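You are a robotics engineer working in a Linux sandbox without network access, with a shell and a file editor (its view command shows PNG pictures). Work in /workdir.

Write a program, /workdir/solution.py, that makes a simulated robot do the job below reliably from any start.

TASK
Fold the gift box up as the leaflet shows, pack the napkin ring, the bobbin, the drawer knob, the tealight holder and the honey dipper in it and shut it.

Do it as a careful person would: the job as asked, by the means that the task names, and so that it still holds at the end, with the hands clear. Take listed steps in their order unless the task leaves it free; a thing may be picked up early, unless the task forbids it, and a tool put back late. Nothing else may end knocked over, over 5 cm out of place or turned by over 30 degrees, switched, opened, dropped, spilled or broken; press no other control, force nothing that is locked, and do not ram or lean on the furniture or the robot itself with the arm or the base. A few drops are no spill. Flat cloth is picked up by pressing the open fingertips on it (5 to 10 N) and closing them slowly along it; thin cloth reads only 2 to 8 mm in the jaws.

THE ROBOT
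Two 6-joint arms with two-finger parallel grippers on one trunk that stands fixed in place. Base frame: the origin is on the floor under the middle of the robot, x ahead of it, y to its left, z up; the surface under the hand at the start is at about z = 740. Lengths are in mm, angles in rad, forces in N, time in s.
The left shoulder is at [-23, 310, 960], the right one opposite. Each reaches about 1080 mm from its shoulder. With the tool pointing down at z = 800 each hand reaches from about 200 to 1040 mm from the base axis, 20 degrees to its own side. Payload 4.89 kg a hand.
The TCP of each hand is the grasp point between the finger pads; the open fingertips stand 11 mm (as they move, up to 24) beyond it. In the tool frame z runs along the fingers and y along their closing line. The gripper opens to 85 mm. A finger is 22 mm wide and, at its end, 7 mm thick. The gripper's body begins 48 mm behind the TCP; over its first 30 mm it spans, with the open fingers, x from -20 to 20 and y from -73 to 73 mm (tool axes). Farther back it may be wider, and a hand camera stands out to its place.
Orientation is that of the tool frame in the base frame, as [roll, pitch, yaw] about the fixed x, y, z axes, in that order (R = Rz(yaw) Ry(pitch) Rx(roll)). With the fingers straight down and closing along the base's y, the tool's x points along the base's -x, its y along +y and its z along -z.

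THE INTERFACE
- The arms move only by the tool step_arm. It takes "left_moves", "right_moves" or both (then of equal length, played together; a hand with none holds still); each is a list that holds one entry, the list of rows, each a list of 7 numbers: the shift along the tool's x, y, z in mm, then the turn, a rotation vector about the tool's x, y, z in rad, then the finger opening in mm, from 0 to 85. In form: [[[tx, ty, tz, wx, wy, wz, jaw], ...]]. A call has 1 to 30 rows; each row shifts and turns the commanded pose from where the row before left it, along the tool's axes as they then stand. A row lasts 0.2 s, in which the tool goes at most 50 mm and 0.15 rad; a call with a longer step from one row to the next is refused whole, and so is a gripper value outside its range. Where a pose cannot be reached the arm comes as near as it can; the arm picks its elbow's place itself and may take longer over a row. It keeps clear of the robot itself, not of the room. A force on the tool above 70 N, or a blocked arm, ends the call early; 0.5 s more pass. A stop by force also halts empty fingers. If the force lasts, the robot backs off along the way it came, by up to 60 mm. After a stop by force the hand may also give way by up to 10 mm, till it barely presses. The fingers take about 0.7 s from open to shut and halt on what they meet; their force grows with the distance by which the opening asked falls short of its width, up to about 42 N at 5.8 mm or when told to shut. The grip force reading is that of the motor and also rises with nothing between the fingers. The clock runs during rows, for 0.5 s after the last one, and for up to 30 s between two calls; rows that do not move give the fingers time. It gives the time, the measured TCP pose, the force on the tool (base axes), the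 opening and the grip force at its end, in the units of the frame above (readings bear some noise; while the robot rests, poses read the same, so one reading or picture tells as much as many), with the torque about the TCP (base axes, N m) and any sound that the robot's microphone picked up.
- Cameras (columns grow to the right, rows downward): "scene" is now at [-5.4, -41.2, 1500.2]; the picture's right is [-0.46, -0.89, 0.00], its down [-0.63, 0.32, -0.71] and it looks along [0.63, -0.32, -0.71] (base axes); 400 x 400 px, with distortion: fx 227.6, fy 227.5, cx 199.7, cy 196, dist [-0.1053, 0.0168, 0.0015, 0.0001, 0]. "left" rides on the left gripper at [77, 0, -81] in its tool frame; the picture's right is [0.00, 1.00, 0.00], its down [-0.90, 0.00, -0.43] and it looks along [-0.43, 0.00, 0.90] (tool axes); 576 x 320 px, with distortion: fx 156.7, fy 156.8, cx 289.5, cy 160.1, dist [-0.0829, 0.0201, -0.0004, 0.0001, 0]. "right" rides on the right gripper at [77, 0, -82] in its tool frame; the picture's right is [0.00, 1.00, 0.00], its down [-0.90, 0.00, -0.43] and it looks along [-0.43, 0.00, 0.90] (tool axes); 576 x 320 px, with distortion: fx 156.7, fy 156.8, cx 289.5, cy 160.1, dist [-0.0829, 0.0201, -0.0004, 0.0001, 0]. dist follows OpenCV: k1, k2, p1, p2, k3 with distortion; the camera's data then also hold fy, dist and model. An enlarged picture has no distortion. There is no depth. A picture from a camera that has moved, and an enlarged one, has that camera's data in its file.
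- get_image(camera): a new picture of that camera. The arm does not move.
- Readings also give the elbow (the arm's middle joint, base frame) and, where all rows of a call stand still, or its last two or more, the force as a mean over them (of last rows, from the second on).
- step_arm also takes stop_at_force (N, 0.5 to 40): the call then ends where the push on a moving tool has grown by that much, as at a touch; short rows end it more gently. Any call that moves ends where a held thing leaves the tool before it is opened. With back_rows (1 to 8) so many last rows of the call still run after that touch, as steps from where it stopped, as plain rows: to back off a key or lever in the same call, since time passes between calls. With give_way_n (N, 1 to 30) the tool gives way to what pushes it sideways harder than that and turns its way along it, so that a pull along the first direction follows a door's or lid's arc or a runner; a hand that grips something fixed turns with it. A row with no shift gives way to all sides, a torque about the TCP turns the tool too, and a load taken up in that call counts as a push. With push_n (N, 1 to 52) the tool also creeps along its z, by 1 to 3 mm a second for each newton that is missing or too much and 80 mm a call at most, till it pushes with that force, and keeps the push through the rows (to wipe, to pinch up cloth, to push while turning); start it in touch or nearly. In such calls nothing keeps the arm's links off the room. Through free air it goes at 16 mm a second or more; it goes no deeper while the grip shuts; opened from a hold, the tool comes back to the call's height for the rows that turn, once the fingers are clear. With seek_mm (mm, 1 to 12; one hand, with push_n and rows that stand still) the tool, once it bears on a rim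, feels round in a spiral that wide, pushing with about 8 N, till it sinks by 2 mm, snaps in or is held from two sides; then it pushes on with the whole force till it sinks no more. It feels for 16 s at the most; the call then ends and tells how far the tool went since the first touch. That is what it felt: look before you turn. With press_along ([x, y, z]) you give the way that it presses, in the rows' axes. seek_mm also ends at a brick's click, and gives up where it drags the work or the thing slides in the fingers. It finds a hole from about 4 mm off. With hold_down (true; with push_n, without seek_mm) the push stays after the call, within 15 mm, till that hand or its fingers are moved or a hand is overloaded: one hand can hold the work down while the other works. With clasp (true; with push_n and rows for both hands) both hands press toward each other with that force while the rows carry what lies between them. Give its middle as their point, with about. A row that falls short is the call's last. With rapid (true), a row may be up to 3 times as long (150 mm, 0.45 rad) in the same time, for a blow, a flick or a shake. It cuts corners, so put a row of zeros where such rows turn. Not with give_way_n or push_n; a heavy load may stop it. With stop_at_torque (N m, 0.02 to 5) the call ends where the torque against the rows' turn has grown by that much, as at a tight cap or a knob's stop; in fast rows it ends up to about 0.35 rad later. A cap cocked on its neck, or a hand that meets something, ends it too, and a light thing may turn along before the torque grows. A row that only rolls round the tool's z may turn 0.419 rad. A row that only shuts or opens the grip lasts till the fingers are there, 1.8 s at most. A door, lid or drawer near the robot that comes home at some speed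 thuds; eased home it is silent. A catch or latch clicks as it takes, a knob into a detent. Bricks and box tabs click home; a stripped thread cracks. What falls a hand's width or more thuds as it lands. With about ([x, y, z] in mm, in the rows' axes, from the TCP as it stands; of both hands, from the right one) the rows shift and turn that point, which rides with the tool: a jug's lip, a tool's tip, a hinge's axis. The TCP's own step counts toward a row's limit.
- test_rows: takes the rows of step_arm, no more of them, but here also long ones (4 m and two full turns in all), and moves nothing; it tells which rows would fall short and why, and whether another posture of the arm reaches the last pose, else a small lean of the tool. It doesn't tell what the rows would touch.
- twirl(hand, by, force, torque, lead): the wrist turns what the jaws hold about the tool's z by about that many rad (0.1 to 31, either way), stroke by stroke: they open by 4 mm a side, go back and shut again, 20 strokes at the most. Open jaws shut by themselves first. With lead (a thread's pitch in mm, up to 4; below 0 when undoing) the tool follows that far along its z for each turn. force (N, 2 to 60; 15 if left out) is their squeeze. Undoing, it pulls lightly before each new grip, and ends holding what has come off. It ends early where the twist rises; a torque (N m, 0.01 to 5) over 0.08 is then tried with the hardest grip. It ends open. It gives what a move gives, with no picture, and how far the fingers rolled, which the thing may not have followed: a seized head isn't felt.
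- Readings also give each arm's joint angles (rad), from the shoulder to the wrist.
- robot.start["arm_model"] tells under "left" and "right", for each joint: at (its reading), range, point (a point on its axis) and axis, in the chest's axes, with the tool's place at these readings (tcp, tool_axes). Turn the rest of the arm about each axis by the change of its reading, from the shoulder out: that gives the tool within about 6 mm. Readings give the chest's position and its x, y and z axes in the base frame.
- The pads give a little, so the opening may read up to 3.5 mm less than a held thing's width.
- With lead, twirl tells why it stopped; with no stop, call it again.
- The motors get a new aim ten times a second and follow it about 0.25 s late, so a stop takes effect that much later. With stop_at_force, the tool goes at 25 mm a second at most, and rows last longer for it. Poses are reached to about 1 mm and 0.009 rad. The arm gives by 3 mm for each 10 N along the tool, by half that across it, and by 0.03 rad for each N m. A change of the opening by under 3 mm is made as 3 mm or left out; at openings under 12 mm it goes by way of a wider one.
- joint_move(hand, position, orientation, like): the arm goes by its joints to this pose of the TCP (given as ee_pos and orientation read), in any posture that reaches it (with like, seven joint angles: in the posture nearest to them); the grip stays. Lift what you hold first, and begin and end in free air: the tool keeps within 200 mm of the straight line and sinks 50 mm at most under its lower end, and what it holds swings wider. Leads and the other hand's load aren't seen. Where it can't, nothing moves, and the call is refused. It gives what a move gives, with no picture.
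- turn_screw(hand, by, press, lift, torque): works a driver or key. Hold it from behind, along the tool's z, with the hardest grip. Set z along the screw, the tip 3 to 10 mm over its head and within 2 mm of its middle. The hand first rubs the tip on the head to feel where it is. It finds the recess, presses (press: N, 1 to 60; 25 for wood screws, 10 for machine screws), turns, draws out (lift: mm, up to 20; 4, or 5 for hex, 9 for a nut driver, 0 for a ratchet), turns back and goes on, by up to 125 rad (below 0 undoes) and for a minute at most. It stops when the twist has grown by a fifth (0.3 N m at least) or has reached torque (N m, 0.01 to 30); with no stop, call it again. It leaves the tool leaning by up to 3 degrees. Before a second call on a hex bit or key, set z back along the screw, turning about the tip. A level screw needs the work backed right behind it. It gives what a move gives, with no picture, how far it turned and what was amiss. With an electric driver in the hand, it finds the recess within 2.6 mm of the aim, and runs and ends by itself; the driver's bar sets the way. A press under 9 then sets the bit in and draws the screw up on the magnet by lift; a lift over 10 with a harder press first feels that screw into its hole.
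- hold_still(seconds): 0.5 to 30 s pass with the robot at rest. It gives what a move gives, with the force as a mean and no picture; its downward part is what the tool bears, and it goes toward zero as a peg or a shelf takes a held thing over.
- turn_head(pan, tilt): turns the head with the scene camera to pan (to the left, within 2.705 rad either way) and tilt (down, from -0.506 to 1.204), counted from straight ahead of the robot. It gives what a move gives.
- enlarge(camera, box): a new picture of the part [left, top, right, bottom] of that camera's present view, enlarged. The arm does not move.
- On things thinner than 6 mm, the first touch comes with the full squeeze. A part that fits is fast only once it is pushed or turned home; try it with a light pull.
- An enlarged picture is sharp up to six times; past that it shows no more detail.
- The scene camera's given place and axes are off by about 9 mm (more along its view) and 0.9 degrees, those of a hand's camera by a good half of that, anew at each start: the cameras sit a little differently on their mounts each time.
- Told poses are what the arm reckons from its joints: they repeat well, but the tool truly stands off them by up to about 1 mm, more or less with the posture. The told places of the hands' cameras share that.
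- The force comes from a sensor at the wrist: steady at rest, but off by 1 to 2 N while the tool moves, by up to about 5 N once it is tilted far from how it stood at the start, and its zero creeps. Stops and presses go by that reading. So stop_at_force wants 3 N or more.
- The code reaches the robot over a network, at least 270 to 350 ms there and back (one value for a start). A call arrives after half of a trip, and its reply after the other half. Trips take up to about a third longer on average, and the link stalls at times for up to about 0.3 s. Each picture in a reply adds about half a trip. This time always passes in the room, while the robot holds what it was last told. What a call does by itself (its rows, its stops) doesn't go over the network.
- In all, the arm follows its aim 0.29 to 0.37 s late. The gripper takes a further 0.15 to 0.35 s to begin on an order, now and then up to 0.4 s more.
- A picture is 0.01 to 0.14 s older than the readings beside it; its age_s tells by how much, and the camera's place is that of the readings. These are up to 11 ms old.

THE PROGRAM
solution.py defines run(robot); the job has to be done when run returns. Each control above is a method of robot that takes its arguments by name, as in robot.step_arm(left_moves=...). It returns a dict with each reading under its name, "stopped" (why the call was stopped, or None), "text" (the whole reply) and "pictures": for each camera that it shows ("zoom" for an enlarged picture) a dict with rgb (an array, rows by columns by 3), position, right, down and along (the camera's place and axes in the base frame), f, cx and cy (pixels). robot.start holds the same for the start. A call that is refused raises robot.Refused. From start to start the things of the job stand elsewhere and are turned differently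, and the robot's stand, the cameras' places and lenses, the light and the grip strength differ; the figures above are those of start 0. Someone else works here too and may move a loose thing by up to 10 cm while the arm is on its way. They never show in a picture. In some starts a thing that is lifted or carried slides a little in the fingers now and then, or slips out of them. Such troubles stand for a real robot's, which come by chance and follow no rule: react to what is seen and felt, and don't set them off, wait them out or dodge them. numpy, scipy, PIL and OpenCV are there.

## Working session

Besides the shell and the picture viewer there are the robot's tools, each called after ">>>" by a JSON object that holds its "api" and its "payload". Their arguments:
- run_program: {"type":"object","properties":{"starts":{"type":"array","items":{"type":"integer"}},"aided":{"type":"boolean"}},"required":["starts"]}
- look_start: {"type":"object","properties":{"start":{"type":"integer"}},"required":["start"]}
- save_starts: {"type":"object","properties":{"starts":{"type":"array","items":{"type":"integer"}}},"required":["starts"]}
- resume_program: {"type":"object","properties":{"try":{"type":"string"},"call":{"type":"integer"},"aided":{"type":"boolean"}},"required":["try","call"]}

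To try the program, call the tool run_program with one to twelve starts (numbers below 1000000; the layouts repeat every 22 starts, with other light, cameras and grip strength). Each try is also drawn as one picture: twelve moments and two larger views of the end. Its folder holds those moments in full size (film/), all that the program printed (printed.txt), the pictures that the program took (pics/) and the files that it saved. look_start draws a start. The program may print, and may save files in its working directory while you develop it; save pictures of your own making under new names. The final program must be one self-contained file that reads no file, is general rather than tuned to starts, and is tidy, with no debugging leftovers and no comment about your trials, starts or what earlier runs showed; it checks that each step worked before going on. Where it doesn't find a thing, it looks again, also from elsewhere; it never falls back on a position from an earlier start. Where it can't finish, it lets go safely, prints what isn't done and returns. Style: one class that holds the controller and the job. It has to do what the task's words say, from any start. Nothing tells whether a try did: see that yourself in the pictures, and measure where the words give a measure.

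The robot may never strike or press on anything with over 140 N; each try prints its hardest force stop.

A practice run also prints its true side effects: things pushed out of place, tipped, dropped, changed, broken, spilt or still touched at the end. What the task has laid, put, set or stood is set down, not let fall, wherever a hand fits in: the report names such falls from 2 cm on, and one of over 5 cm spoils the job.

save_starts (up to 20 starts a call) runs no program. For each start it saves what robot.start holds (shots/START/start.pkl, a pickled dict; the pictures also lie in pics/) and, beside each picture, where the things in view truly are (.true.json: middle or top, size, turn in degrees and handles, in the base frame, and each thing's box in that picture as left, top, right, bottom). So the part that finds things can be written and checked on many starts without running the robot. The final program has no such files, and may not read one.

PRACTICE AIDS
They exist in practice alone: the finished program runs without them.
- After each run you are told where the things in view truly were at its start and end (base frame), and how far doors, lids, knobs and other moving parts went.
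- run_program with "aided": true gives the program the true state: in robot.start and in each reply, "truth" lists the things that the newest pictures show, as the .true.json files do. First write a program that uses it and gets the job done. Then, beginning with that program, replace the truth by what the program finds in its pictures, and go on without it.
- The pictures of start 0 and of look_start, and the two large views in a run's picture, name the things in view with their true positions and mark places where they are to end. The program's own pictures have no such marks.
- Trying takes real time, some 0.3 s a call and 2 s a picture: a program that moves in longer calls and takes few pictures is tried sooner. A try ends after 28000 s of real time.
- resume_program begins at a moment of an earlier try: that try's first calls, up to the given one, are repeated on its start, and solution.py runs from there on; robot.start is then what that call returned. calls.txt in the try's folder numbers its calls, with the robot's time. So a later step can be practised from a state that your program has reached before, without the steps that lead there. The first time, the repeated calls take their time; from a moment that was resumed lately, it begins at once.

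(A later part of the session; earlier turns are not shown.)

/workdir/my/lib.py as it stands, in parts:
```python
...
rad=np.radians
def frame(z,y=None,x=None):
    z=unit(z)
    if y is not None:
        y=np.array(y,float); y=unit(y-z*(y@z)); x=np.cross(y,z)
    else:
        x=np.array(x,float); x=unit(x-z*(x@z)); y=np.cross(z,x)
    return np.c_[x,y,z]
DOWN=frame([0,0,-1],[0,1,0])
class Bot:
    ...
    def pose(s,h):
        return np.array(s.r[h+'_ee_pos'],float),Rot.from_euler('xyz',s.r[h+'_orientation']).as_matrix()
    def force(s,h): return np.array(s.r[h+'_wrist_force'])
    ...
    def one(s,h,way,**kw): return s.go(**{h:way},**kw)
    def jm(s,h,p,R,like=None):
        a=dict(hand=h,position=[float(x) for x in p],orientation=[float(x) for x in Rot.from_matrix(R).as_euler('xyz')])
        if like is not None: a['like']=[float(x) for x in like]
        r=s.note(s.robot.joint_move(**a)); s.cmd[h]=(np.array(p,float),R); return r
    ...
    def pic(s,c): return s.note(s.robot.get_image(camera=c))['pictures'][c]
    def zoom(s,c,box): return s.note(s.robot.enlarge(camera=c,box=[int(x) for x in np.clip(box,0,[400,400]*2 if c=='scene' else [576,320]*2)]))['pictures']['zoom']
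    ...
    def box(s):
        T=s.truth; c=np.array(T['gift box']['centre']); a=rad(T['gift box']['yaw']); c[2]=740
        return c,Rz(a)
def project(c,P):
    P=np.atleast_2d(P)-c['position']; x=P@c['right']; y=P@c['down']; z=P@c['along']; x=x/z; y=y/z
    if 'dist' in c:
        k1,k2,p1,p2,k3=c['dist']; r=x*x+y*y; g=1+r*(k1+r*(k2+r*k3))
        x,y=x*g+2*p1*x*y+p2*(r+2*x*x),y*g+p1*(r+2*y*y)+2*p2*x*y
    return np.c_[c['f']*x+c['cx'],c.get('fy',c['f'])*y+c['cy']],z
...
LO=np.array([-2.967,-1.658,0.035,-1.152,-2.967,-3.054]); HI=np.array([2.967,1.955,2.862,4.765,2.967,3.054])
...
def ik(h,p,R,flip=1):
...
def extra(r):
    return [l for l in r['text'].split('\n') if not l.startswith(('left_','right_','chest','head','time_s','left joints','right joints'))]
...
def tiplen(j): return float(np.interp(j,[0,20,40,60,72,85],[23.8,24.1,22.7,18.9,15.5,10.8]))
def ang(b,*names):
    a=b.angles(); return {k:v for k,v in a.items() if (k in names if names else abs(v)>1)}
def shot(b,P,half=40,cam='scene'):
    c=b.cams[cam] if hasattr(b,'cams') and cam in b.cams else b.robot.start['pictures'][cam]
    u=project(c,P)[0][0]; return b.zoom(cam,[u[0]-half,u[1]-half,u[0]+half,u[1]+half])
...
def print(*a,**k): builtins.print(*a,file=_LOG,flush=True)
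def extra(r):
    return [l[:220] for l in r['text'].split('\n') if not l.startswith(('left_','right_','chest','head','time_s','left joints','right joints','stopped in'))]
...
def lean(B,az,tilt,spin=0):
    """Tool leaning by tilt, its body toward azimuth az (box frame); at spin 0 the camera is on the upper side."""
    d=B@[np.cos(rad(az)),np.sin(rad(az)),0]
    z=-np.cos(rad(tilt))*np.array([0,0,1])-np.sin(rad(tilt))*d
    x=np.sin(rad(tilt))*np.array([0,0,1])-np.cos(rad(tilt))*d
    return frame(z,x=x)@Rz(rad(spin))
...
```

```bash
cd /workdir; cat my/mk.sh my/show.sh my/sheet.py my/geom.py; cat my/e5.py; ls shots shots/0; ls start0 start0/pics
```

```text
#!/bin/bash
cat /workdir/my/lib.py "$@" > /workdir/solution.py
#!/bin/bash
d=$(ls -d /workdir/runs/* | tail -1); cat $d/log.txt | cut -c1-${2:-260} | tail -${1:-70}; tail -5 $d/printed.txt
import sys,glob,cv2,numpy as np
# sheet.py run first last [cols] [size]
run=sorted(glob.glob('/workdir/runs/*'))[-1] if sys.argv[1]=='-' else glob.glob('/workdir/runs/'+sys.argv[1]+'*')[0]
f=sorted(glob.glob(run+'/pics/*.png'))
a,b=int(sys.argv[2]),int(sys.argv[3]); n=int(sys.argv[4]) if len(sys.argv)>4 else 3; W=int(sys.argv[5]) if len(sys.argv)>5 else 560
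f=[x for x in f if a<=int(x.split('/')[-1][:3])<=b]
l=[]
for x in f:
    im=cv2.imread(x); k=W/im.shape[1]; im=cv2.resize(im,None,fx=k,fy=k,interpolation=cv2.INTER_CUBIC if k>1 else cv2.INTER_AREA)[:, :W]
    cv2.putText(im,x.split('/')[-1][:-4],(4,16),0,.5,(0,0,255),1); l.append(im)
rows=[]
for i in range(0,len(l),n):
    r=l[i:i+n]; H=max(x.shape[0] for x in r); o=np.zeros((H,W*n,3),'u1')
    for k,x in enumerate(r): o[:x.shape[0],k*W:k*W+x.shape[1]]=x
    rows.append(o)
cv2.imwrite('/workdir/my/a.png',np.vstack(rows)); print(run,len(f))
import json,numpy as np,collections
acc=collections.defaultdict(list)
def load(s):
    T={}
    for c in ['scene','left','right']:
        for t in json.load(open(f'/workdir/shots/{s}/pics/000_{c}.true.json'))['things']: T[t['name']]=t
    return T
if __name__=='__main__':
  for s in range(22):
    T=load(s)
    c=np.array(T['gift box']['centre']); a=np.radians(T['gift box']['yaw'])
    if 'gift box lid' in T:
        d=np.array(T['gift box lid']['centre'])-c; a=np.arctan2(-d[0],d[1])
    R=np.array([[np.cos(a),-np.sin(a),0],[np.sin(a),np.cos(a),0],[0,0,1]])
    c[2]=740
    for n,t in T.items():
        if 'pivot' in t:
            acc[n].append(np.r_[R.T@(t['centre']-c),R.T@(t['pivot']-c),R.T@t['axis'],R.T@(t['handles'][0]-c) if 'handles' in t else [0,0,0],t['shut_open']])
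  np.set_printoptions(precision=1,suppress=True,linewidth=200)
  for n,v in acc.items():
    m=np.mean(v,0); print(f'{n:28s}',len(v),'centre',m[:3],'pivot',m[3:6],'axis',m[6:9],'handle',m[9:12],m[12:], 'sd',np.std(v,0)[:6].max().round(1))
def run(robot):
    b=Bot(robot)
    # right hand looks at the left one
    b.go(left=[([450,100,1000],DOWN,85)])
    RR=frame([0,1,0.1],x=[0,0,1])
    b.jm('right',[450,-200,950],RR); print(b.r['right_joint angles'])
    out=[]
    for spin,j in ((-90,85),(-90,40),(-90,0),(0,0)):
        b.go(left=[([450,100,1000],Rz(rad(spin))@DOWN,j),(None,),(None,)])
        c=b.pic('right'); u=project(c,np.array([450,100,1070.]))[0][0]
        z=b.zoom('right',[u[0]-80,u[1]-50,u[0]+80,u[1]+42]); out.append((z,b.pose('left'),j))
        u=project(c,np.array([450,100,1020.]))[0][0]
        z=b.zoom('right',[u[0]-45,u[1]-28,u[0]+45,u[1]+22]); out.append((z,b.pose('left'),j))
    pickle.dump(out,open('grip.pkl','wb'))
    rng=np.random.default_rng(0); data=[]
    b.strict=False
    b.jm('right',[500,-400,1000],DOWN)
    for k in range(12):
        b.jm('left',[450,350,1050],DOWN)
        RR=lean(np.eye(3),rng.uniform(190,260),rng.uniform(0,50),rng.choice([90,180,-90])+rng.uniform(-20,20))
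        pr=np.array([600,0,930.])
        try: b.jm('right',pr,RR)
        except robot.Refused as e: print('ref',e); continue
        b.go(right=[(None,None,int(rng.choice([0,0,85])))]*2)
        for m in range(6):
            RL=lean(np.eye(3),rng.uniform(-20,160),rng.uniform(0,40),rng.uniform(0,360)); a=rad(rng.uniform(20,120))
            pl=pr+[330*np.cos(a),330*np.sin(a),rng.uniform(0,40)]
            if ik('left',pl,RL) is None: continue
            try: b.jm('left',pl,RL)
            except robot.Refused as e: print('ref',str(e)[:200]); continue
            b.go(left=[(None,None,int(rng.choice([0,0,85])))]*2)
            p,R=b.pose('left')
            for n in range(8):
                t=pr+[rng.uniform(-150,60),rng.uniform(-120,0),rng.uniform(-10,60)]
                r=robot.test_rows(left_moves=[[[*map(float,R.T@(t-p)),0,0,0,b.jaw['left']]]])
                data.append(dict(L=(p,R),R=b.pose('right'),ql=b.r['left_joint angles'],qr=b.r['right_joint angles'],jl=b.jaw['left'],jr=b.jaw['right'],t=t,text=r['text']))
            print(r['text'])
    pickle.dump(data,open('coll.pkl','wb'))
shots:
0
1
10
11
12
13
14
15
16
17
18
19
2
20
21
3
4
5
6
7
8
9

shots/0:
pics
start.pkl
start0:
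pics

start0/pics:
000_left.json
000_left.png
000_right.json
000_right.png
000_scene.json
000_scene.png
```

View /workdir/start0/pics/000_scene.png

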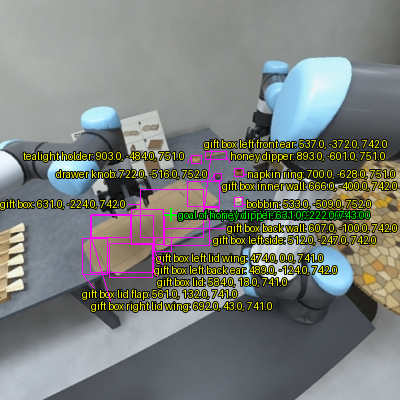

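```bash
cd /workdir; ls pics | head -30; ls runs/003_start5/pics runs/004_start9/pics; python3 my/geom.py; cat shots/0/pics/000_scene.true.json | head -c 5000; nproc; free -g
```

```text
runs/003_start5/pics:
000_left.json
000_left.png
000_right.json
000_right.png
000_scene.json
000_scene.png
001_zoom.json
001_zoom.png
002_zoom.json
002_zoom.png
003_zoom.json
003_zoom.png
004_zoom.json
004_zoom.png
005_zoom.json
005_zoom.png
006_zoom.json
006_zoom.png

runs/004_start9/pics:
000_left.json
000_left.png
000_right.json
000_right.png
000_scene.json
000_scene.png
003_left.json
003_left.png
004_zoom.json
004_zoom.png
007_left.json
007_left.png
008_zoom.json
008_zoom.png
010_left.json
010_left.png
011_zoom.json
011_zoom.png
015_left.json
015_left.png
018_zoom.json
018_zoom.png
020_zoom.json
020_zoom.png
023_zoom.json
023_zoom.png
025_zoom.json
025_zoom.png
gift box left lid wing       21 centre [-111.   249.5    1. ] pivot [-92.  246.4   1. ] axis [0. 1. 0.] handle [-124.1  260.4    1. ] [90.  0.] sd 0.4
gift box left back ear       22 centre [-120.5  125.3    1.4] pivot [-121.3   98.2    1.4] axis [ 1. -0.  0.] handle [-110.9  145.8    1.4] [90.  0.] sd 0.5
gift box lid                 21 centre [  0.  246.4   1. ] pivot [ -0.1 149.6   1. ] axis [ 1. -0.  0.] handle [0. 0. 0.] [90.  0.] sd 0.5
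gift box back wall           22 centre [  0.  125.9   1.4] pivot [ -0.2 101.7   1.4] axis [ 1. -0.  0.] handle [0. 0. 0.] [90.  0.] sd 0.5
gift box left side           20 centre [-120.7   -0.     1.4] pivot [-96.5   0.1   1.4] axis [0. 1. 0.] handle [0. 0. 0.] [90.  0.] sd 0.5
gift box lid flap            16 centre [ -0.3 362.4   1. ] pivot [ -0.2 342.6   1. ] axis [ 1. -0.  0.] handle [ -0.1 374.8   1. ] [90.  0.] sd 0.4
gift box left front ear      13 centre [-120.7 -127.3    1.5] pivot [-121.3  -98.     1.5] axis [-1. -0.  0.] handle [-111.  -149.9    1.5] [90.  0.] sd 0.5
gift box inner wall          4 centre [  -0.1 -179.7    1.8] pivot [  -0.1 -156.2    1.8] axis [-1. -0.  0.] handle [   0.1 -195.8    1.8] [90.  0.] sd 0.7
gift box right lid wing      18 centre [110.7 249.8   1. ] pivot [ 91.8 246.6   1. ] axis [-0. -1.  0.] handle [123.8 260.5   1. ] [90.  0.] sd 0.4
gift box right back ear      19 centre [120.5 125.3   1.3] pivot [121.2  98.3   1.3] axis [ 1. -0.  0.] handle [116.1 145.9   1.3] [90.  0.] sd 0.5
gift box right side          14 centre [120.6   0.1   1.4] pivot [96.5  0.   1.4] axis [-0. -1.  0.] handle [0. 0. 0.] [90.  0.] sd 0.5
gift box front wall          4 centre [  -0.1 -125.9    1.8] pivot [  -0.4 -101.8    1.8] axis [-1. -0.  0.] handle [0. 0. 0.] [90.  0.] sd 0.5
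gift box wall top            4 centre [  -0.3 -153.     1.5] pivot [  -0.3 -149.5    1.5] axis [-1. -0.  0.] handle [0. 0. 0.] [90.  0.] sd 0.5
gift box right front ear     1 centre [ 120.5 -127.9    2. ] pivot [121.6 -98.5   2. ] axis [-1.  0.  0.] handle [ 116.4 -150.9    2. ] [90.  0.] sd 0.0
{"time_s": 0.0, "things": [{"name": "gift box", "centre": [631.0, -224.0, 742.0], "size": [193.0, 203.0, 3.0], "yaw": 11.0, "tilt": 0, "foot_top_z": [740.0, 743.0], "box": [140, 189, 203, 237]}, {"name": "napkin ring", "centre": [700.0, -628.0, 751.0], "size": [44.0, 44.0, 22.0], "yaw": -143.0, "tilt": 0, "foot_top_z": [740.0, 762.0], "box": [234, 168, 243, 176]}, {"name": "gift box inside", "top": [631.0, -222.0, 743.0], "size": [166.0, 166.0], "yaw": 11.0}, {"name": "bobbin", "centre": [533.0, -509.0, 752.0], "size": [33.0, 33.0, 25.0], "yaw": -94.0, "tilt": 0, "foot_top_z": [740.0, 765.0], "box": [234, 197, 242, 206]}, {"name": "drawer knob", "centre": [722.0, -516.0, 752.0], "size": [34.0, 33.0, 25.0], "yaw": 5.0, "tilt": 0, "foot_top_z": [740.0, 765.0], "box": [214, 173, 221, 180]}, {"name": "tealight holder", "centre": [903.0, -484.0, 751.0], "size": [55.0, 55.0, 23.0], "yaw": 19.0, "tilt": 0, "foot_top_z": [740.0, 763.0], "box": [191, 155, 201, 163]}, {"name": "honey dipper", "centre": [893.0, -601.0, 751.0], "size": [123.0, 23.0, 23.0], "yaw": 82.0, "tilt": 0, "foot_top_z": [740.0, 763.0], "box": [205, 151, 226, 159]}, {"name": "gift box left lid wing", "centre": [474.0, 0.0, 741.0], "handles": [[459.0, 8.0, 741.0]], "moves": "turns", "axis": [-0.19, 0.98, 0.0], "pivot": [493.0, 0.0, 741.0], "now": 0.0, "shut_open": [90.0, 0.0], "box": [109, 243, 152, 277]}, {"name": "gift box left back ear", "centre": [489.0, -124.0, 742.0], "handles": [[494.0, -102.0, 742.0]], "moves":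 "turns", "axis": [0.98, 0.19, 0.0], "pivot": [493.0, -151.0, 742.0], "now": -0.0, "shut_open": [90.0, 0.0], "box": [154, 237, 171, 251]}, {"name": "gift box lid", "centre": [584.0, 18.0, 741.0], "moves": "turns", "axis": [0.98, 0.19, 0.0], "pivot": [602.0, -77.0, 741.0], "now": 0.1, "shut_open": [90.0, 0.0], "box": [90, 215, 153, 272]}, {"name": "gift box back wall", "centre": [607.0, -100.0, 742.0], "moves": "turns", "axis": [0.98, 0.19, 0.0], "pivot": [611.0, -124.0, 742.0], "now": -0.1, "shut_open": [90.0, 0.0], "box": [131, 209, 163, 244]}, {"name": "gift box left side", "centre": [512.0, -247.0, 742.0], "moves": "turns", "axis": [-0.19, 0.98, 0.0], "pivot": [536.0, -242.0, 742.0], "now": -0.0, "shut_open": [90.0, 0.0], "box": [164, 213, 209, 245]}, {"name": "gift box lid flap", "centre": [561.0, 132.0, 741.0], "handles": [[559.0, 144.0, 741.0]], "moves": "turns", "axis": [0.98, 0.19, 0.0], "pivot": [565.0, 113.0, 741.0], "now": -0.0, "shut_open": [90.0, 0.0], "box": [82, 238, 107, 274]}, {"name": "gift box left front ear", "centre": [537.0, -372.0, 742.0], "handles": [[551.0, -392.0, 742.0]], "moves": "turns", "axis": [-0.98, -0.19, 0.0], "pivot": [531.0, -343.0, 742.0], "now": -0.0, "shut_open": [90.0, 0.0], "box": [204, 207, 218, 219]}, {"name": "gift box inner wall", "centre": [666.0, -400.0, 742.0], "handles": [[669.0, -416.0, 742.0]], "moves": "turns", "axis": [-0.98, -0.19, 0.0], "pivot": [661.0, -377.0, 742.0], "now": 0.0, "shut_open": [90.0, 0.0], "box": [187, 181, 219, 206]}, {"name": "gift box right lid wing", "centre": [692.0, 43.0, 741.0], "handles": [[702.0, 56.0, 741.0]], "moves": "turns", "axis": [0.19, -0.98, 0.0], "pivot": [674.0, 36.0, 741.0], "now": 0.0, "shut_open": [90.0, 0.0], "box": [91, 214, 130, 237]}]}2
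               total        used        free      shared  buff/cache   available
Mem:               3           0           3           0           0           3
Swap:              0           0           0
```

```bash
cd /workdir; python3 my/sheet.py 003 1 6 3 560; cp my/a.png my/b.png; python3 my/sheet.py 004 3 25 4 420
```

```text
/workdir/runs/003_start5 6
/workdir/runs/004_start9 11
```

View /workdir/my/b.png

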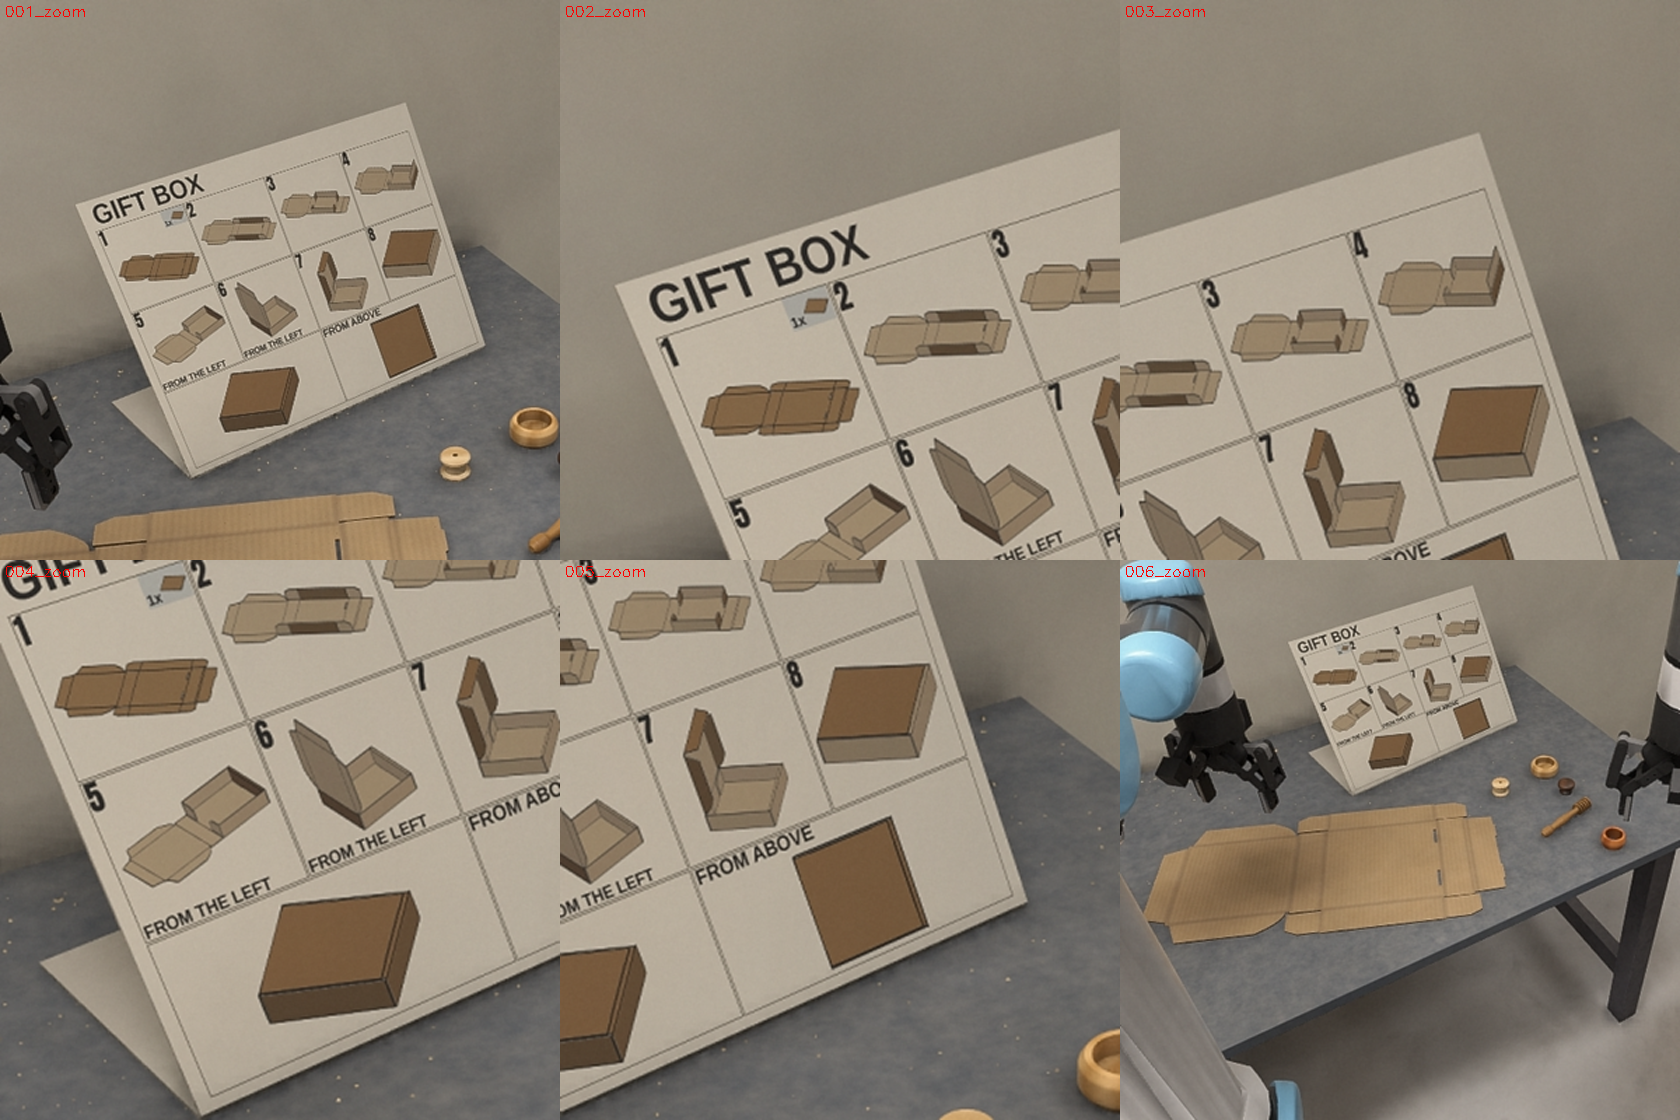

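View /workdir/my/a.png

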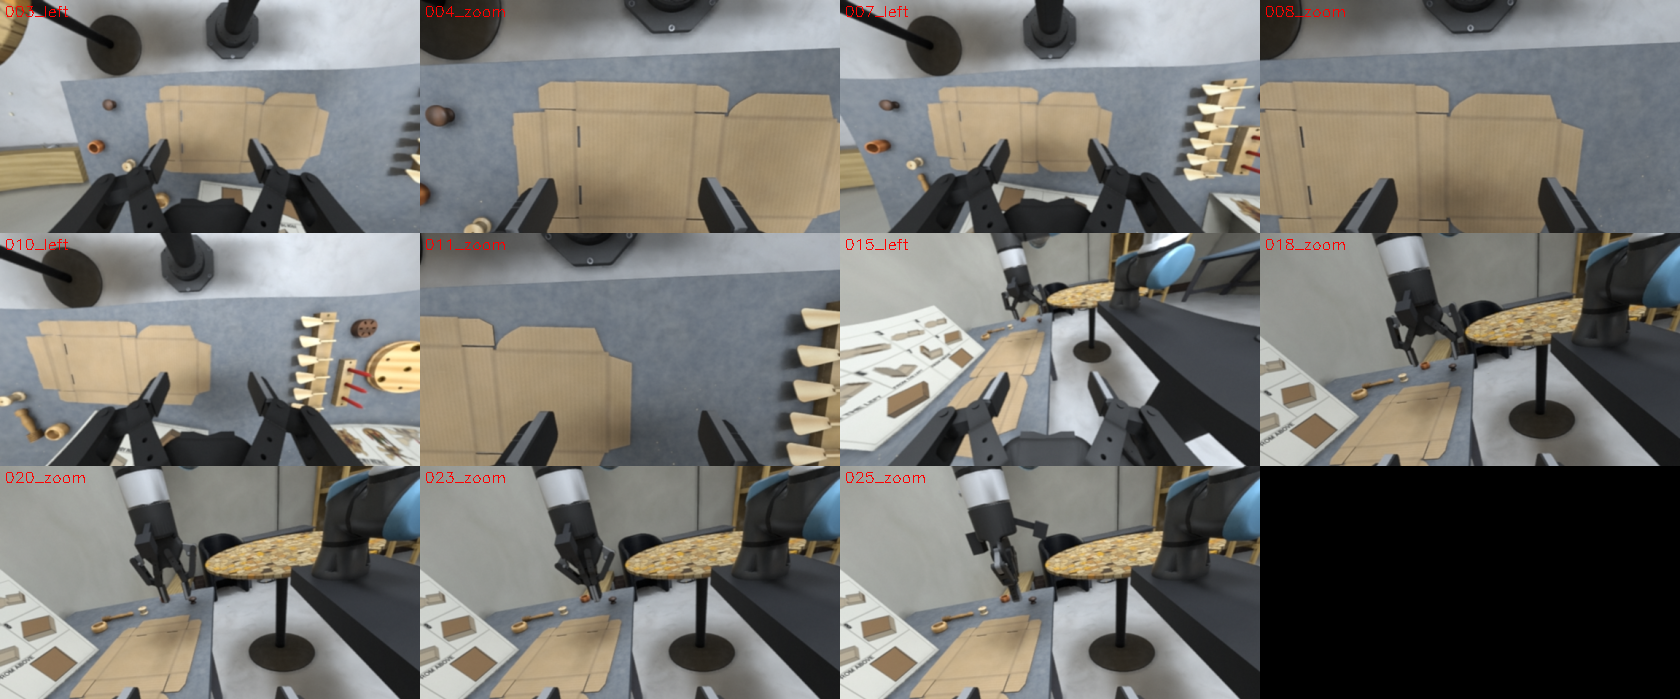

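```bash
cd /workdir; cat >> my/lib.py <<'EOF'

UP=np.array([0,0,1.])
def feasible(h,p,R):
    q=ik(h,p,R)
    return q is not None and np.all(q>LO+.03) and np.all(q<HI-.03)
def anchored(A,o,phi,j,sgn,press=0):
    """Pose with the inner fingertip's back edge at A, the jaws opening toward o, the outer finger raised by phi."""
    f=rad(phi); c=np.cos(f)*o+np.sin(f)*UP; z=np.sin(f)*o-np.cos(f)*UP
    p=A+c*(j/2+7)-z*tiplen(j)+UP*max(0,-7*np.sin(f))
    give=press*(0.3*np.cos(f)*-z+0.15*np.sin(f)*c)
    return p-give,frame(z,y=sgn*c),j
def rep(b,h,tag,c,B,*names):
    t=b.truth['gift box']
    print(tag,'t',b.r['time_s'],'F',B.T@b.force(h),'jaw',b.r[h+'_opening'],b.r[h+'_finger_force'],'box',B.T@(t['centre']-c),t['yaw'],t['tilt'],ang(b,*names),*extra(b.r))
EOF
cat > my/e6.py <<'EOF'
def run(robot):
    b=Bot(robot); h='right'
    b.jm('left',[400,450,1100],DOWN)
    b.pic('scene')
    c,B=b.box(); print(c,B)
    o=B[:,0]; H=c+96.5*o+1.5*UP
    A=H-7*o+1.5*UP
    sgn=min((1,-1),key=lambda s:abs(ik(h,*anchored(A,o,0,50,s)[:2])[5]))
    p,R,j=anchored(A,o,-3.5,53,sgn)
    b.jm(h,p+60*UP,R); b.one(h,[(p+8*UP,R,j)]); b.pic(h); shot(b,H,25)
    rep(b,h,'above',c,B)
    b.one(h,[anchored(A,o,-3.5,53,sgn,20)],step=4); rep(b,h,'pressed',c,B)
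    b.one(h,[anchored(A,o,-3.5,49,sgn,20),(None,),(None,)]); rep(b,h,'49',c,B)
    b.one(h,[anchored(A,o,-3.5,45,sgn,20),(None,),(None,)]); rep(b,h,'45',c,B); shot(b,H,25)
    for f in (0,4,8,15,25,35,45):
        b.one(h,[anchored(A,o,f,45,sgn,20)],turn=.04); rep(b,h,f'phi{f}',c,B)
    shot(b,H,25)
    p,R,j=anchored(A,o,45,70,sgn)
    b.one(h,[(p+5*UP,R,70),(None,),(None,),(p+60*UP,)]); rep(b,h,'released',c,B); shot(b,H,25)
EOF
my/mk.sh my/e6.py
```

```text
(no output)
```

>>> {"api": "run_program", "payload": {"starts": [9], "aided": true}}

```text
start 9: the program ran to its end; ended at 30 s after 20 calls; force stops 0; side effects: none; picture: runs/015_start9/film.png
truly, at the start (base frame, mm): gift box middle [656.0, -215.0, 742.0], turned -4.0 degrees; napkin ring middle [686.0, -600.0, 751.0], turned -24.0 degrees; gift box inside top [656.0, -213.0, 743.0], turned -4.0 degrees; bobbin middle [755.0, -498.0, 752.0], turned 56.0 degrees; drawer knob middle [551.0, -522.0, 752.0], turned -133.0 degrees; tealight holder middle [901.0, -409.0, 751.0], turned -116.0 degrees; honey dipper middle [863.0, -489.0, 751.0], turned 11.0 degrees; gift box left back ear middle [543.0, -82.0, 742.0], turned to -0.0 degrees (shut 90.0, open 0.0); gift box left side middle [535.0, -207.0, 742.0], turned to -0.0 degrees (shut 90.0, open 0.0); gift box left lid wing middle [561.0, 41.0, 741.0], turned to 0.0 degrees (shut 90.0, open 0.0); gift box back wall middle [664.0, -89.0, 742.0], turned to -0.1 degrees (shut 90.0, open 0.0); gift box lid middle [671.0, 31.0, 741.0], turned to 0.1 degrees (shut 90.0, open 0.0); gift box left front ear middle [527.0, -334.0, 742.0], turned to -0.0 degrees (shut 90.0, open 0.0); gift box inner wall middle [644.0, -394.0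, 742.0], turned to 0.0 degrees (shut 90.0, open 0.0); gift box wall top middle [646.0, -367.0, 742.0], turned to 0.0 degrees (shut 90.0, open 0.0); gift box front wall middle [648.0, -340.0, 742.0], turned to -0.0 degrees (shut 90.0, open 0.0)
truly, at the end (base frame, mm): gift box middle [651.0, -214.0, 742.0], turned -4.0 degrees; napkin ring middle [686.0, -600.0, 751.0], turned -24.0 degrees; gift box inside top [651.0, -212.0, 743.0], turned -4.0 degrees; bobbin middle [755.0, -498.0, 752.0], turned 56.0 degrees; drawer knob middle [551.0, -522.0, 752.0], turned -133.0 degrees; tealight holder middle [901.0, -409.0, 751.0], turned -116.0 degrees; honey dipper middle [863.0, -489.0, 751.0], turned 11.0 degrees; gift box right side middle [771.0, -222.0, 742.0], turned to 0.0 degrees (shut 90.0, open 0.0); gift box right back ear middle [780.0, -97.0, 742.0], turned to 0.1 degrees (shut 90.0, open 0.0); gift box right front ear middle [762.0, -349.0, 742.0], turned to 0.1 degrees (shut 90.0, open 0.0); gift box front wall middle [642.0, -339.0, 742.0], turned to 0.1 degrees (shut 90.0, open 0.0); gift box back wall middle [660.0, -88.0, 742.0], turned to 0.0 degrees (shut 90.0, open 0.0); gift box wall top middle [640.0, -366.0, 742.0], turned to -0.0 degrees (shut 90.0, open 0.0); gift box inner wall middle [639.0, -393.0, 742.0], turned to -0.0 degrees (shut 90.0, open 0.0); box leaflet middle [966.0, -76.0, 873.0], turned -103.0 degrees; gift box left side middle [531.0, -205.0, 742.0], turned to 0.0 degrees (shut 90.0, open 0.0)
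truly, parts that move: gift box left back ear turns from 90 (shut) to 0 (open) degrees: -0 at the start, -0 to -0 on the way, -0 at the end; gift box left side turns from 90 (shut) to 0 (open) degrees: -0 at the start, -0 to -0 on the way, 0 at the end; gift box left lid wing turns from 90 (shut) to 0 (open) degrees: 0 at the start, 0 to 0 on the way, 0 at the end; gift box back wall turns from 90 (shut) to 0 (open) degrees: -0.1 at the start, -0.1 to 0 on the way, 0 at the end; gift box lid turns from 90 (shut) to 0 (open) degrees: 0.1 at the start, 0.1 to 0.1 on the way, 0.1 at the end; gift box left front ear turns from 90 (shut) to 0 (open) degrees: -0 at the start, -0 to -0 on the way, -0 at the end; gift box inner wall turns from 90 (shut) to 0 (open) degrees: 0 at the start, 0 to 0 on the way, -0 at the end; gift box wall top turns from 90 (shut) to 0 (open) degrees: 0 at the start, 0 to 0 on the way, -0 at the end
```

```bash
cd /workdir; my/show.sh; python3 my/sheet.py - 1 100 3 500
```

```text
[ 656. -215.  740.] [[ 1.   0.1  0. ]
 [-0.1  1.  -0. ]
 [-0.   0.   1. ]]
above t 7.6 F [-0.4 -0.5  0.2] jaw 53.2 0.1 box [0. 0. 2.] -4.0 0 {}
pressed t 10.5 F [-0.5  0.6 12.8] jaw 54.5 3.2 box [0. 0. 1.] -4.0 0 {}
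49 t 12.1 F [ 0.7 -0.2 12.1] jaw 50.4 3.7 box [0. 0. 1.] -4.0 0 {}
  stopped: stopped in row 3 (right hand): the held thing left the tool; the comma
45 t 14.2 F [-0.3  0.2  0.5] jaw 44.8 0.0 box [-6.1  0.6  2. ] -4.0 0 {}
phi0 t 16.2 F [-1.1 -0.9  8.6] jaw 45.6 2.3 box [-6.1  0.6  1. ] -4.0 0 {}
phi4 t 17.6 F [-1.8 -0.4  7.9] jaw 45.6 1.0 box [-6.1  0.6  1. ] -4.0 0 {}
phi8 t 19.0 F [-2.6 -1.4  7.2] jaw 45.6 1.8 box [-6.1  0.6  1. ] -4.0 0 {}
phi15 t 20.9 F [-2.5 -0.5  6.2] jaw 45.6 1.0 box [-6.1  0.6  1. ] -4.0 0 {}
phi25 t 22.9 F [-2.4  0.5  3.6] jaw 45.2 1.2 box [-6.1  0.6  1. ] -4.0 0 {}
phi35 t 24.9 F [-1.8 -0.   1.9] jaw 45.2 0.0 box [-5.1  1.6  1. ] -4.0 0 {}
phi45 t 26.9 F [-1.4  1.3  1.6] jaw 44.8 0.1 box [-5.1  0.6  1. ] -4.0 0 {}
released t 29.5 F [-1.4  1.1 -2.2] jaw 70.0 0.0 box [-5.1  0.6  2. ] -4.0 0 {}
/workdir/runs/015_start9 6
```

View /workdir/my/a.png

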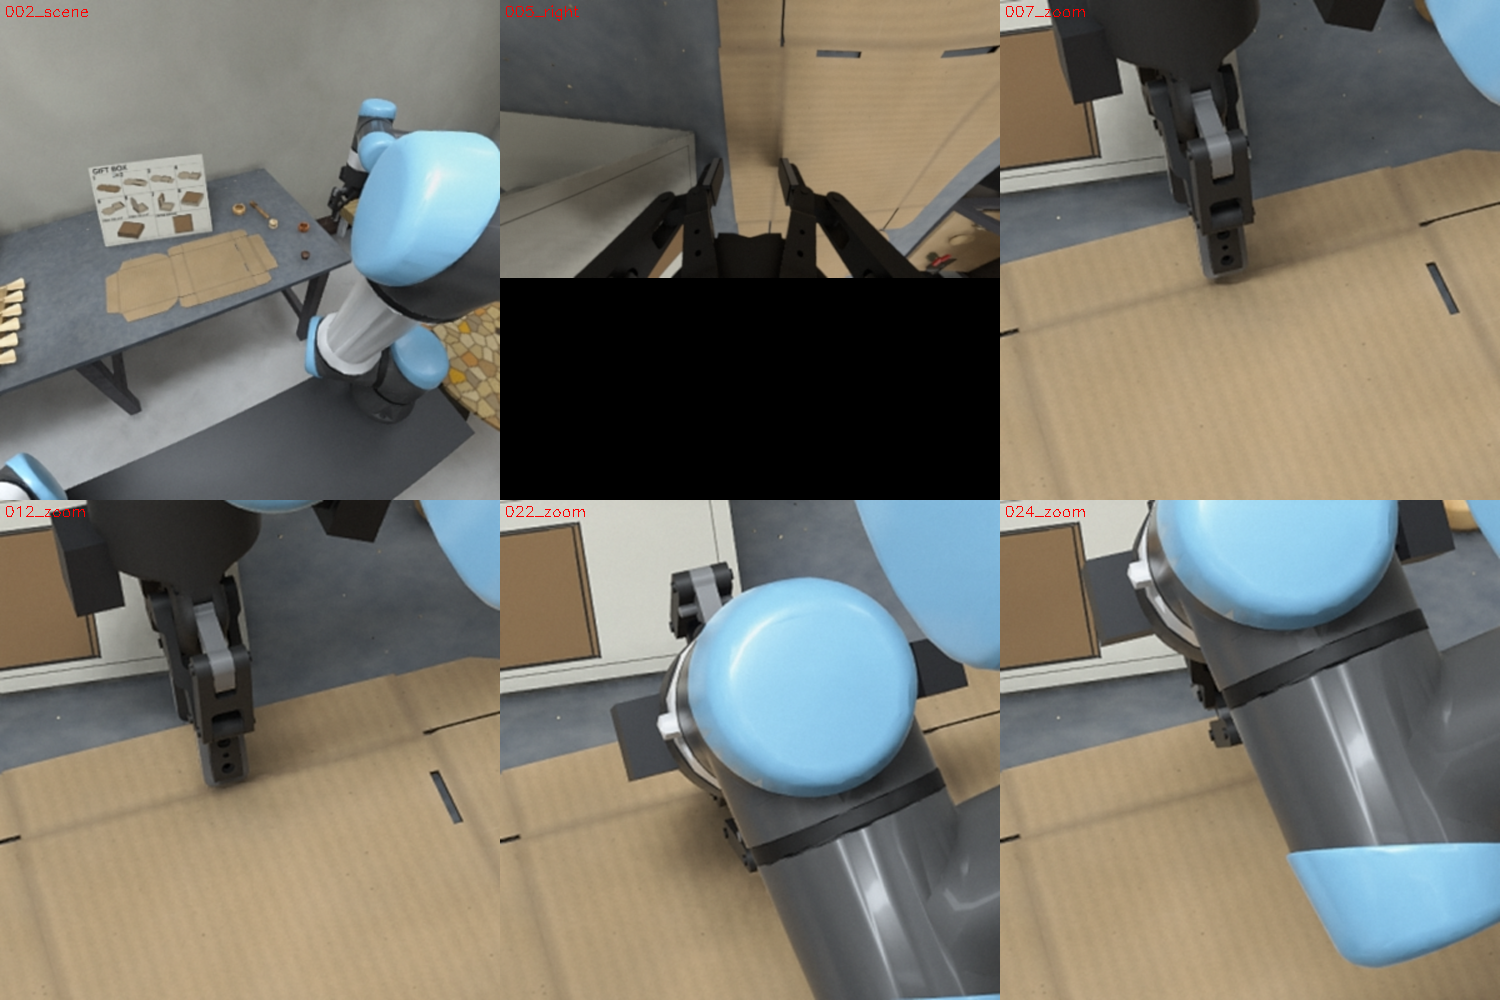

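```bash
cd /workdir; cat runs/015_start9/calls.txt | cut -c1-200; grep -n "left the tool" runs/015_start9/log.txt | cut -c1-600
```

```text
1 2.4 s joint_move
2 2.9 s get_image
3 5.5 s joint_move
4 7.6 s step_arm
5 8.0 s get_image
6 8.5 s enlarge
7 10.5 s step_arm
8 12.1 s step_arm
9 14.2 s step_arm
10 14.6 s enlarge
11 16.2 s step_arm
12 17.6 s step_arm
13 19.0 s step_arm
14 20.9 s step_arm
15 22.9 s step_arm
16 24.9 s step_arm
17 26.9 s step_arm
18 27.3 s enlarge
19 29.5 s step_arm
20 29.9 s enlarge
7:  stopped: stopped in row 3 (right hand): the held thing left the tool; the comma
```

```bash
cd /workdir; cat >> my/lib.py <<'EOF'
def peek(b,h,P,half=30):
    p,R=b.pose(h); c0=b.robot.start['pictures'][h]
    if not hasattr(b,'mount'): b.mount={}
    if h not in b.mount:
        p0=np.array(b.robot.start[h+'_ee_pos']); R0=Rot.from_euler('xyz',b.robot.start[h+'_orientation']).as_matrix()
        b.mount[h]=(R0.T@(c0['position']-p0),*[R0.T@c0[k] for k in('right','down','along')])
    m=b.mount[h]; c=dict(c0,position=p+R@m[0],right=R@m[1],down=R@m[2],along=R@m[3])
    u=project(c,P)[0][0]; return b.zoom(h,[u[0]-half*1.5,u[1]-half,u[0]+half*1.5,u[1]+half])
EOF
cat > my/e7.py <<'EOF'
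def run(robot):
    b=Bot(robot); h='right'
    b.jm('left',[400,450,1100],DOWN)
    b.pic('scene')
    c,B=b.box()
    b.jm('left',c+B@[90,170,130],lean(B,105,55,180)); b.one('left',[(c+B@[90,170,65],)])
    for n,(j0,pre,dphi,lag,rate) in enumerate([(76,10,4,2,3),(76,16,4,2,3),(80,14,7,2,5)]):
        c,B=b.box()
        o=B[:,0]; H=c+96.5*o+1.5*UP-40*B[:,1]
        A=H+(48.5+3-j0-7)*o+1.5*UP
        sgn=min((1,-1),key=lambda s:abs(ik(h,*anchored(A,o,0,50,s)[:2])[5]))
        p,R,j=anchored(A,o,-3,j0,sgn)
        if n==0: b.jm(h,p+60*UP,R)
        b.one(h,[(p+8*UP,R,j)])
        A2=A-pre*UP
        b.one(h,[anchored(A2,o,-3,j0,sgn)],step=4); rep(b,h,'pressed',c,B); peek(b,'left',H+25*UP+15*o)
        way=[anchored(A2,o,-3+dphi*max(0,k-lag),j0-rate*k,sgn) for k in range(1,9 if rate==3 else 7)]
        b.one(h,way,turn=.15); rep(b,h,'lifted',c,B); peek(b,'left',H+25*UP+15*o)
        p,R=b.pose(h)
        b.one(h,[(p+2*UP,R,85),(None,),(None,),(p+60*UP,)]); rep(b,h,'released',c,B); peek(b,'left',H+25*UP+15*o)
EOF
my/mk.sh my/e7.py
```

```text
(no output)
```

>>> {"api": "run_program", "payload": {"starts": [9], "aided": true}}

```text
start 9: the program ran to its end; ended at 43 s after 26 calls; force stops 0; side effects: none; picture: runs/016_start9/film.png
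truly, at the start (base frame, mm): gift box middle [656.0, -215.0, 742.0], turned -4.0 degrees; napkin ring middle [686.0, -600.0, 751.0], turned -24.0 degrees; gift box inside top [656.0, -213.0, 743.0], turned -4.0 degrees; bobbin middle [755.0, -498.0, 752.0], turned 56.0 degrees; drawer knob middle [551.0, -522.0, 752.0], turned -133.0 degrees; tealight holder middle [901.0, -409.0, 751.0], turned -116.0 degrees; honey dipper middle [863.0, -489.0, 751.0], turned 11.0 degrees; gift box left back ear middle [543.0, -82.0, 742.0], turned to -0.0 degrees (shut 90.0, open 0.0); gift box left side middle [535.0, -207.0, 742.0], turned to -0.0 degrees (shut 90.0, open 0.0); gift box left lid wing middle [561.0, 41.0, 741.0], turned to 0.0 degrees (shut 90.0, open 0.0); gift box back wall middle [664.0, -89.0, 742.0], turned to -0.1 degrees (shut 90.0, open 0.0); gift box lid middle [671.0, 31.0, 741.0], turned to 0.1 degrees (shut 90.0, open 0.0); gift box left front ear middle [527.0, -334.0, 742.0], turned to -0.0 degrees (shut 90.0, open 0.0); gift box inner wall middle [644.0, -394.0, 742.0], turned to 0.0 degrees (shut 90.0, open 0.0); gift box wall top middle [646.0, -367.0, 742.0], turned to 0.0 degrees (shut 90.0, open 0.0); gift box front wall middle [648.0, -340.0, 742.0], turned to -0.0 degrees (shut 90.0, open 0.0)
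truly, at the end (base frame, mm): gift box middle [654.0, -214.0, 742.0], turned -5.0 degrees; napkin ring middle [686.0, -600.0, 751.0], turned -24.0 degrees; gift box inside top [654.0, -212.0, 743.0], turned -5.0 degrees; bobbin middle [755.0, -498.0, 752.0], turned 56.0 degrees; drawer knob middle [551.0, -522.0, 752.0], turned -133.0 degrees; tealight holder middle [901.0, -409.0, 751.0], turned -116.0 degrees; honey dipper middle [863.0, -489.0, 751.0], turned 11.0 degrees; gift box right back ear middle [785.0, -99.0, 742.0], turned to 0.0 degrees (shut 90.0, open 0.0); gift box right side middle [775.0, -224.0, 742.0], turned to 0.0 degrees (shut 90.0, open 0.0); gift box right lid wing middle [785.0, 26.0, 742.0], turned to 0.0 degrees (shut 90.0, open 0.0); gift box back wall middle [665.0, -89.0, 741.0], turned to -0.0 degrees (shut 90.0, open 0.0); gift box right front ear middle [764.0, -351.0, 742.0], turned to 0.0 degrees (shut 90.0, open 0.0); gift box lid middle [674.0, 31.0, 741.0], turned to 0.0 degrees (shut 90.0, open 0.0); gift box front wall middle [644.0, -339.0, 742.0], turned to 0.0 degrees (shut 90.0, open 0.0); gift box wall top middle [642.0, -367.0, 742.0], turned to -0.0 degrees (shut 90.0, open 0.0); gift box inner wall middle [640.0, -393.0, 742.0], turned to -0.0 degrees (shut 90.0, open 0.0)
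truly, parts that move: gift box left back ear turns from 90 (shut) to 0 (open) degrees: -0 at the start, -0 to -0 on the way, -0 at the end; gift box left side turns from 90 (shut) to 0 (open) degrees: -0 at the start, -0 to -0 on the way, -0 at the end; gift box left lid wing turns from 90 (shut) to 0 (open) degrees: 0 at the start, 0 to 0 on the way, 0 at the end; gift box back wall turns from 90 (shut) to 0 (open) degrees: -0.1 at the start, -0.1 to 0 on the way, -0 at the end; gift box lid turns from 90 (shut) to 0 (open) degrees: 0.1 at the start, -0 to 0.1 on the way, 0 at the end; gift box left front ear turns from 90 (shut) to 0 (open) degrees: -0 at the start, -0 to -0 on the way, -0 at the end; gift box inner wall turns from 90 (shut) to 0 (open) degrees: 0 at the start, 0 to 0 on the way, -0 at the end; gift box wall top turns from 90 (shut) to 0 (open) degrees: 0 at the start, 0 to 0 on the way, -0 at the end
```

```bash
cd /workdir; my/show.sh; python3 my/sheet.py - 3 100 3 500
```

```text
pressed t 14.4 F [-0.   0.2 17.9] jaw 79.7 8.6 box [0. 0. 1.] -4.0 0 {}
  stopped: stopped in row 6 (right hand): the held thing left the tool; the comma
lifted t 17.7 F [0.6 0.1 1.5] jaw 60.1 0.0 box [1.  0.1 1. ] -4.0 0 {}
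released t 20.2 F [-0.7 -0.2 -1.1] jaw 84.8 0.0 box [0. 0. 2.] -4.0 0 {}
pressed t 25.1 F [-2.7 -0.5 29.3] jaw 82.0 15.8 box [0. 0. 1.] -4.0 0 {}
  stopped: stopped in row 7 (right hand): the held thing left the tool; the comma
lifted t 28.7 F [0.5 0.9 2.4] jaw 57.3 0.2 box [ 7.1 -0.5  1. ] -3.0 0 {}
released t 31.3 F [-0.2  0.7 -0.6] jaw 85.3 0.1 box [2.  0.1 2. ] -4.0 0 {}
pressed t 36.2 F [ 0.1  0.1 26.8] jaw 86.0 15.2 box [1.  0.1 1. ] -4.0 0 {}
  stopped: stopped in row 6 (right hand): the held thing left the tool; the comma
lifted t 39.6 F [0.1 1.2 1.9] jaw 51.9 0.0 box [3.  0.2 1. ] -4.0 0 {}
released t 42.1 F [-1.1  0.8 -1.5] jaw 84.8 0.2 box [-4.1  0.7  2. ] -5.0 0 {}
/workdir/runs/016_start9 9
```

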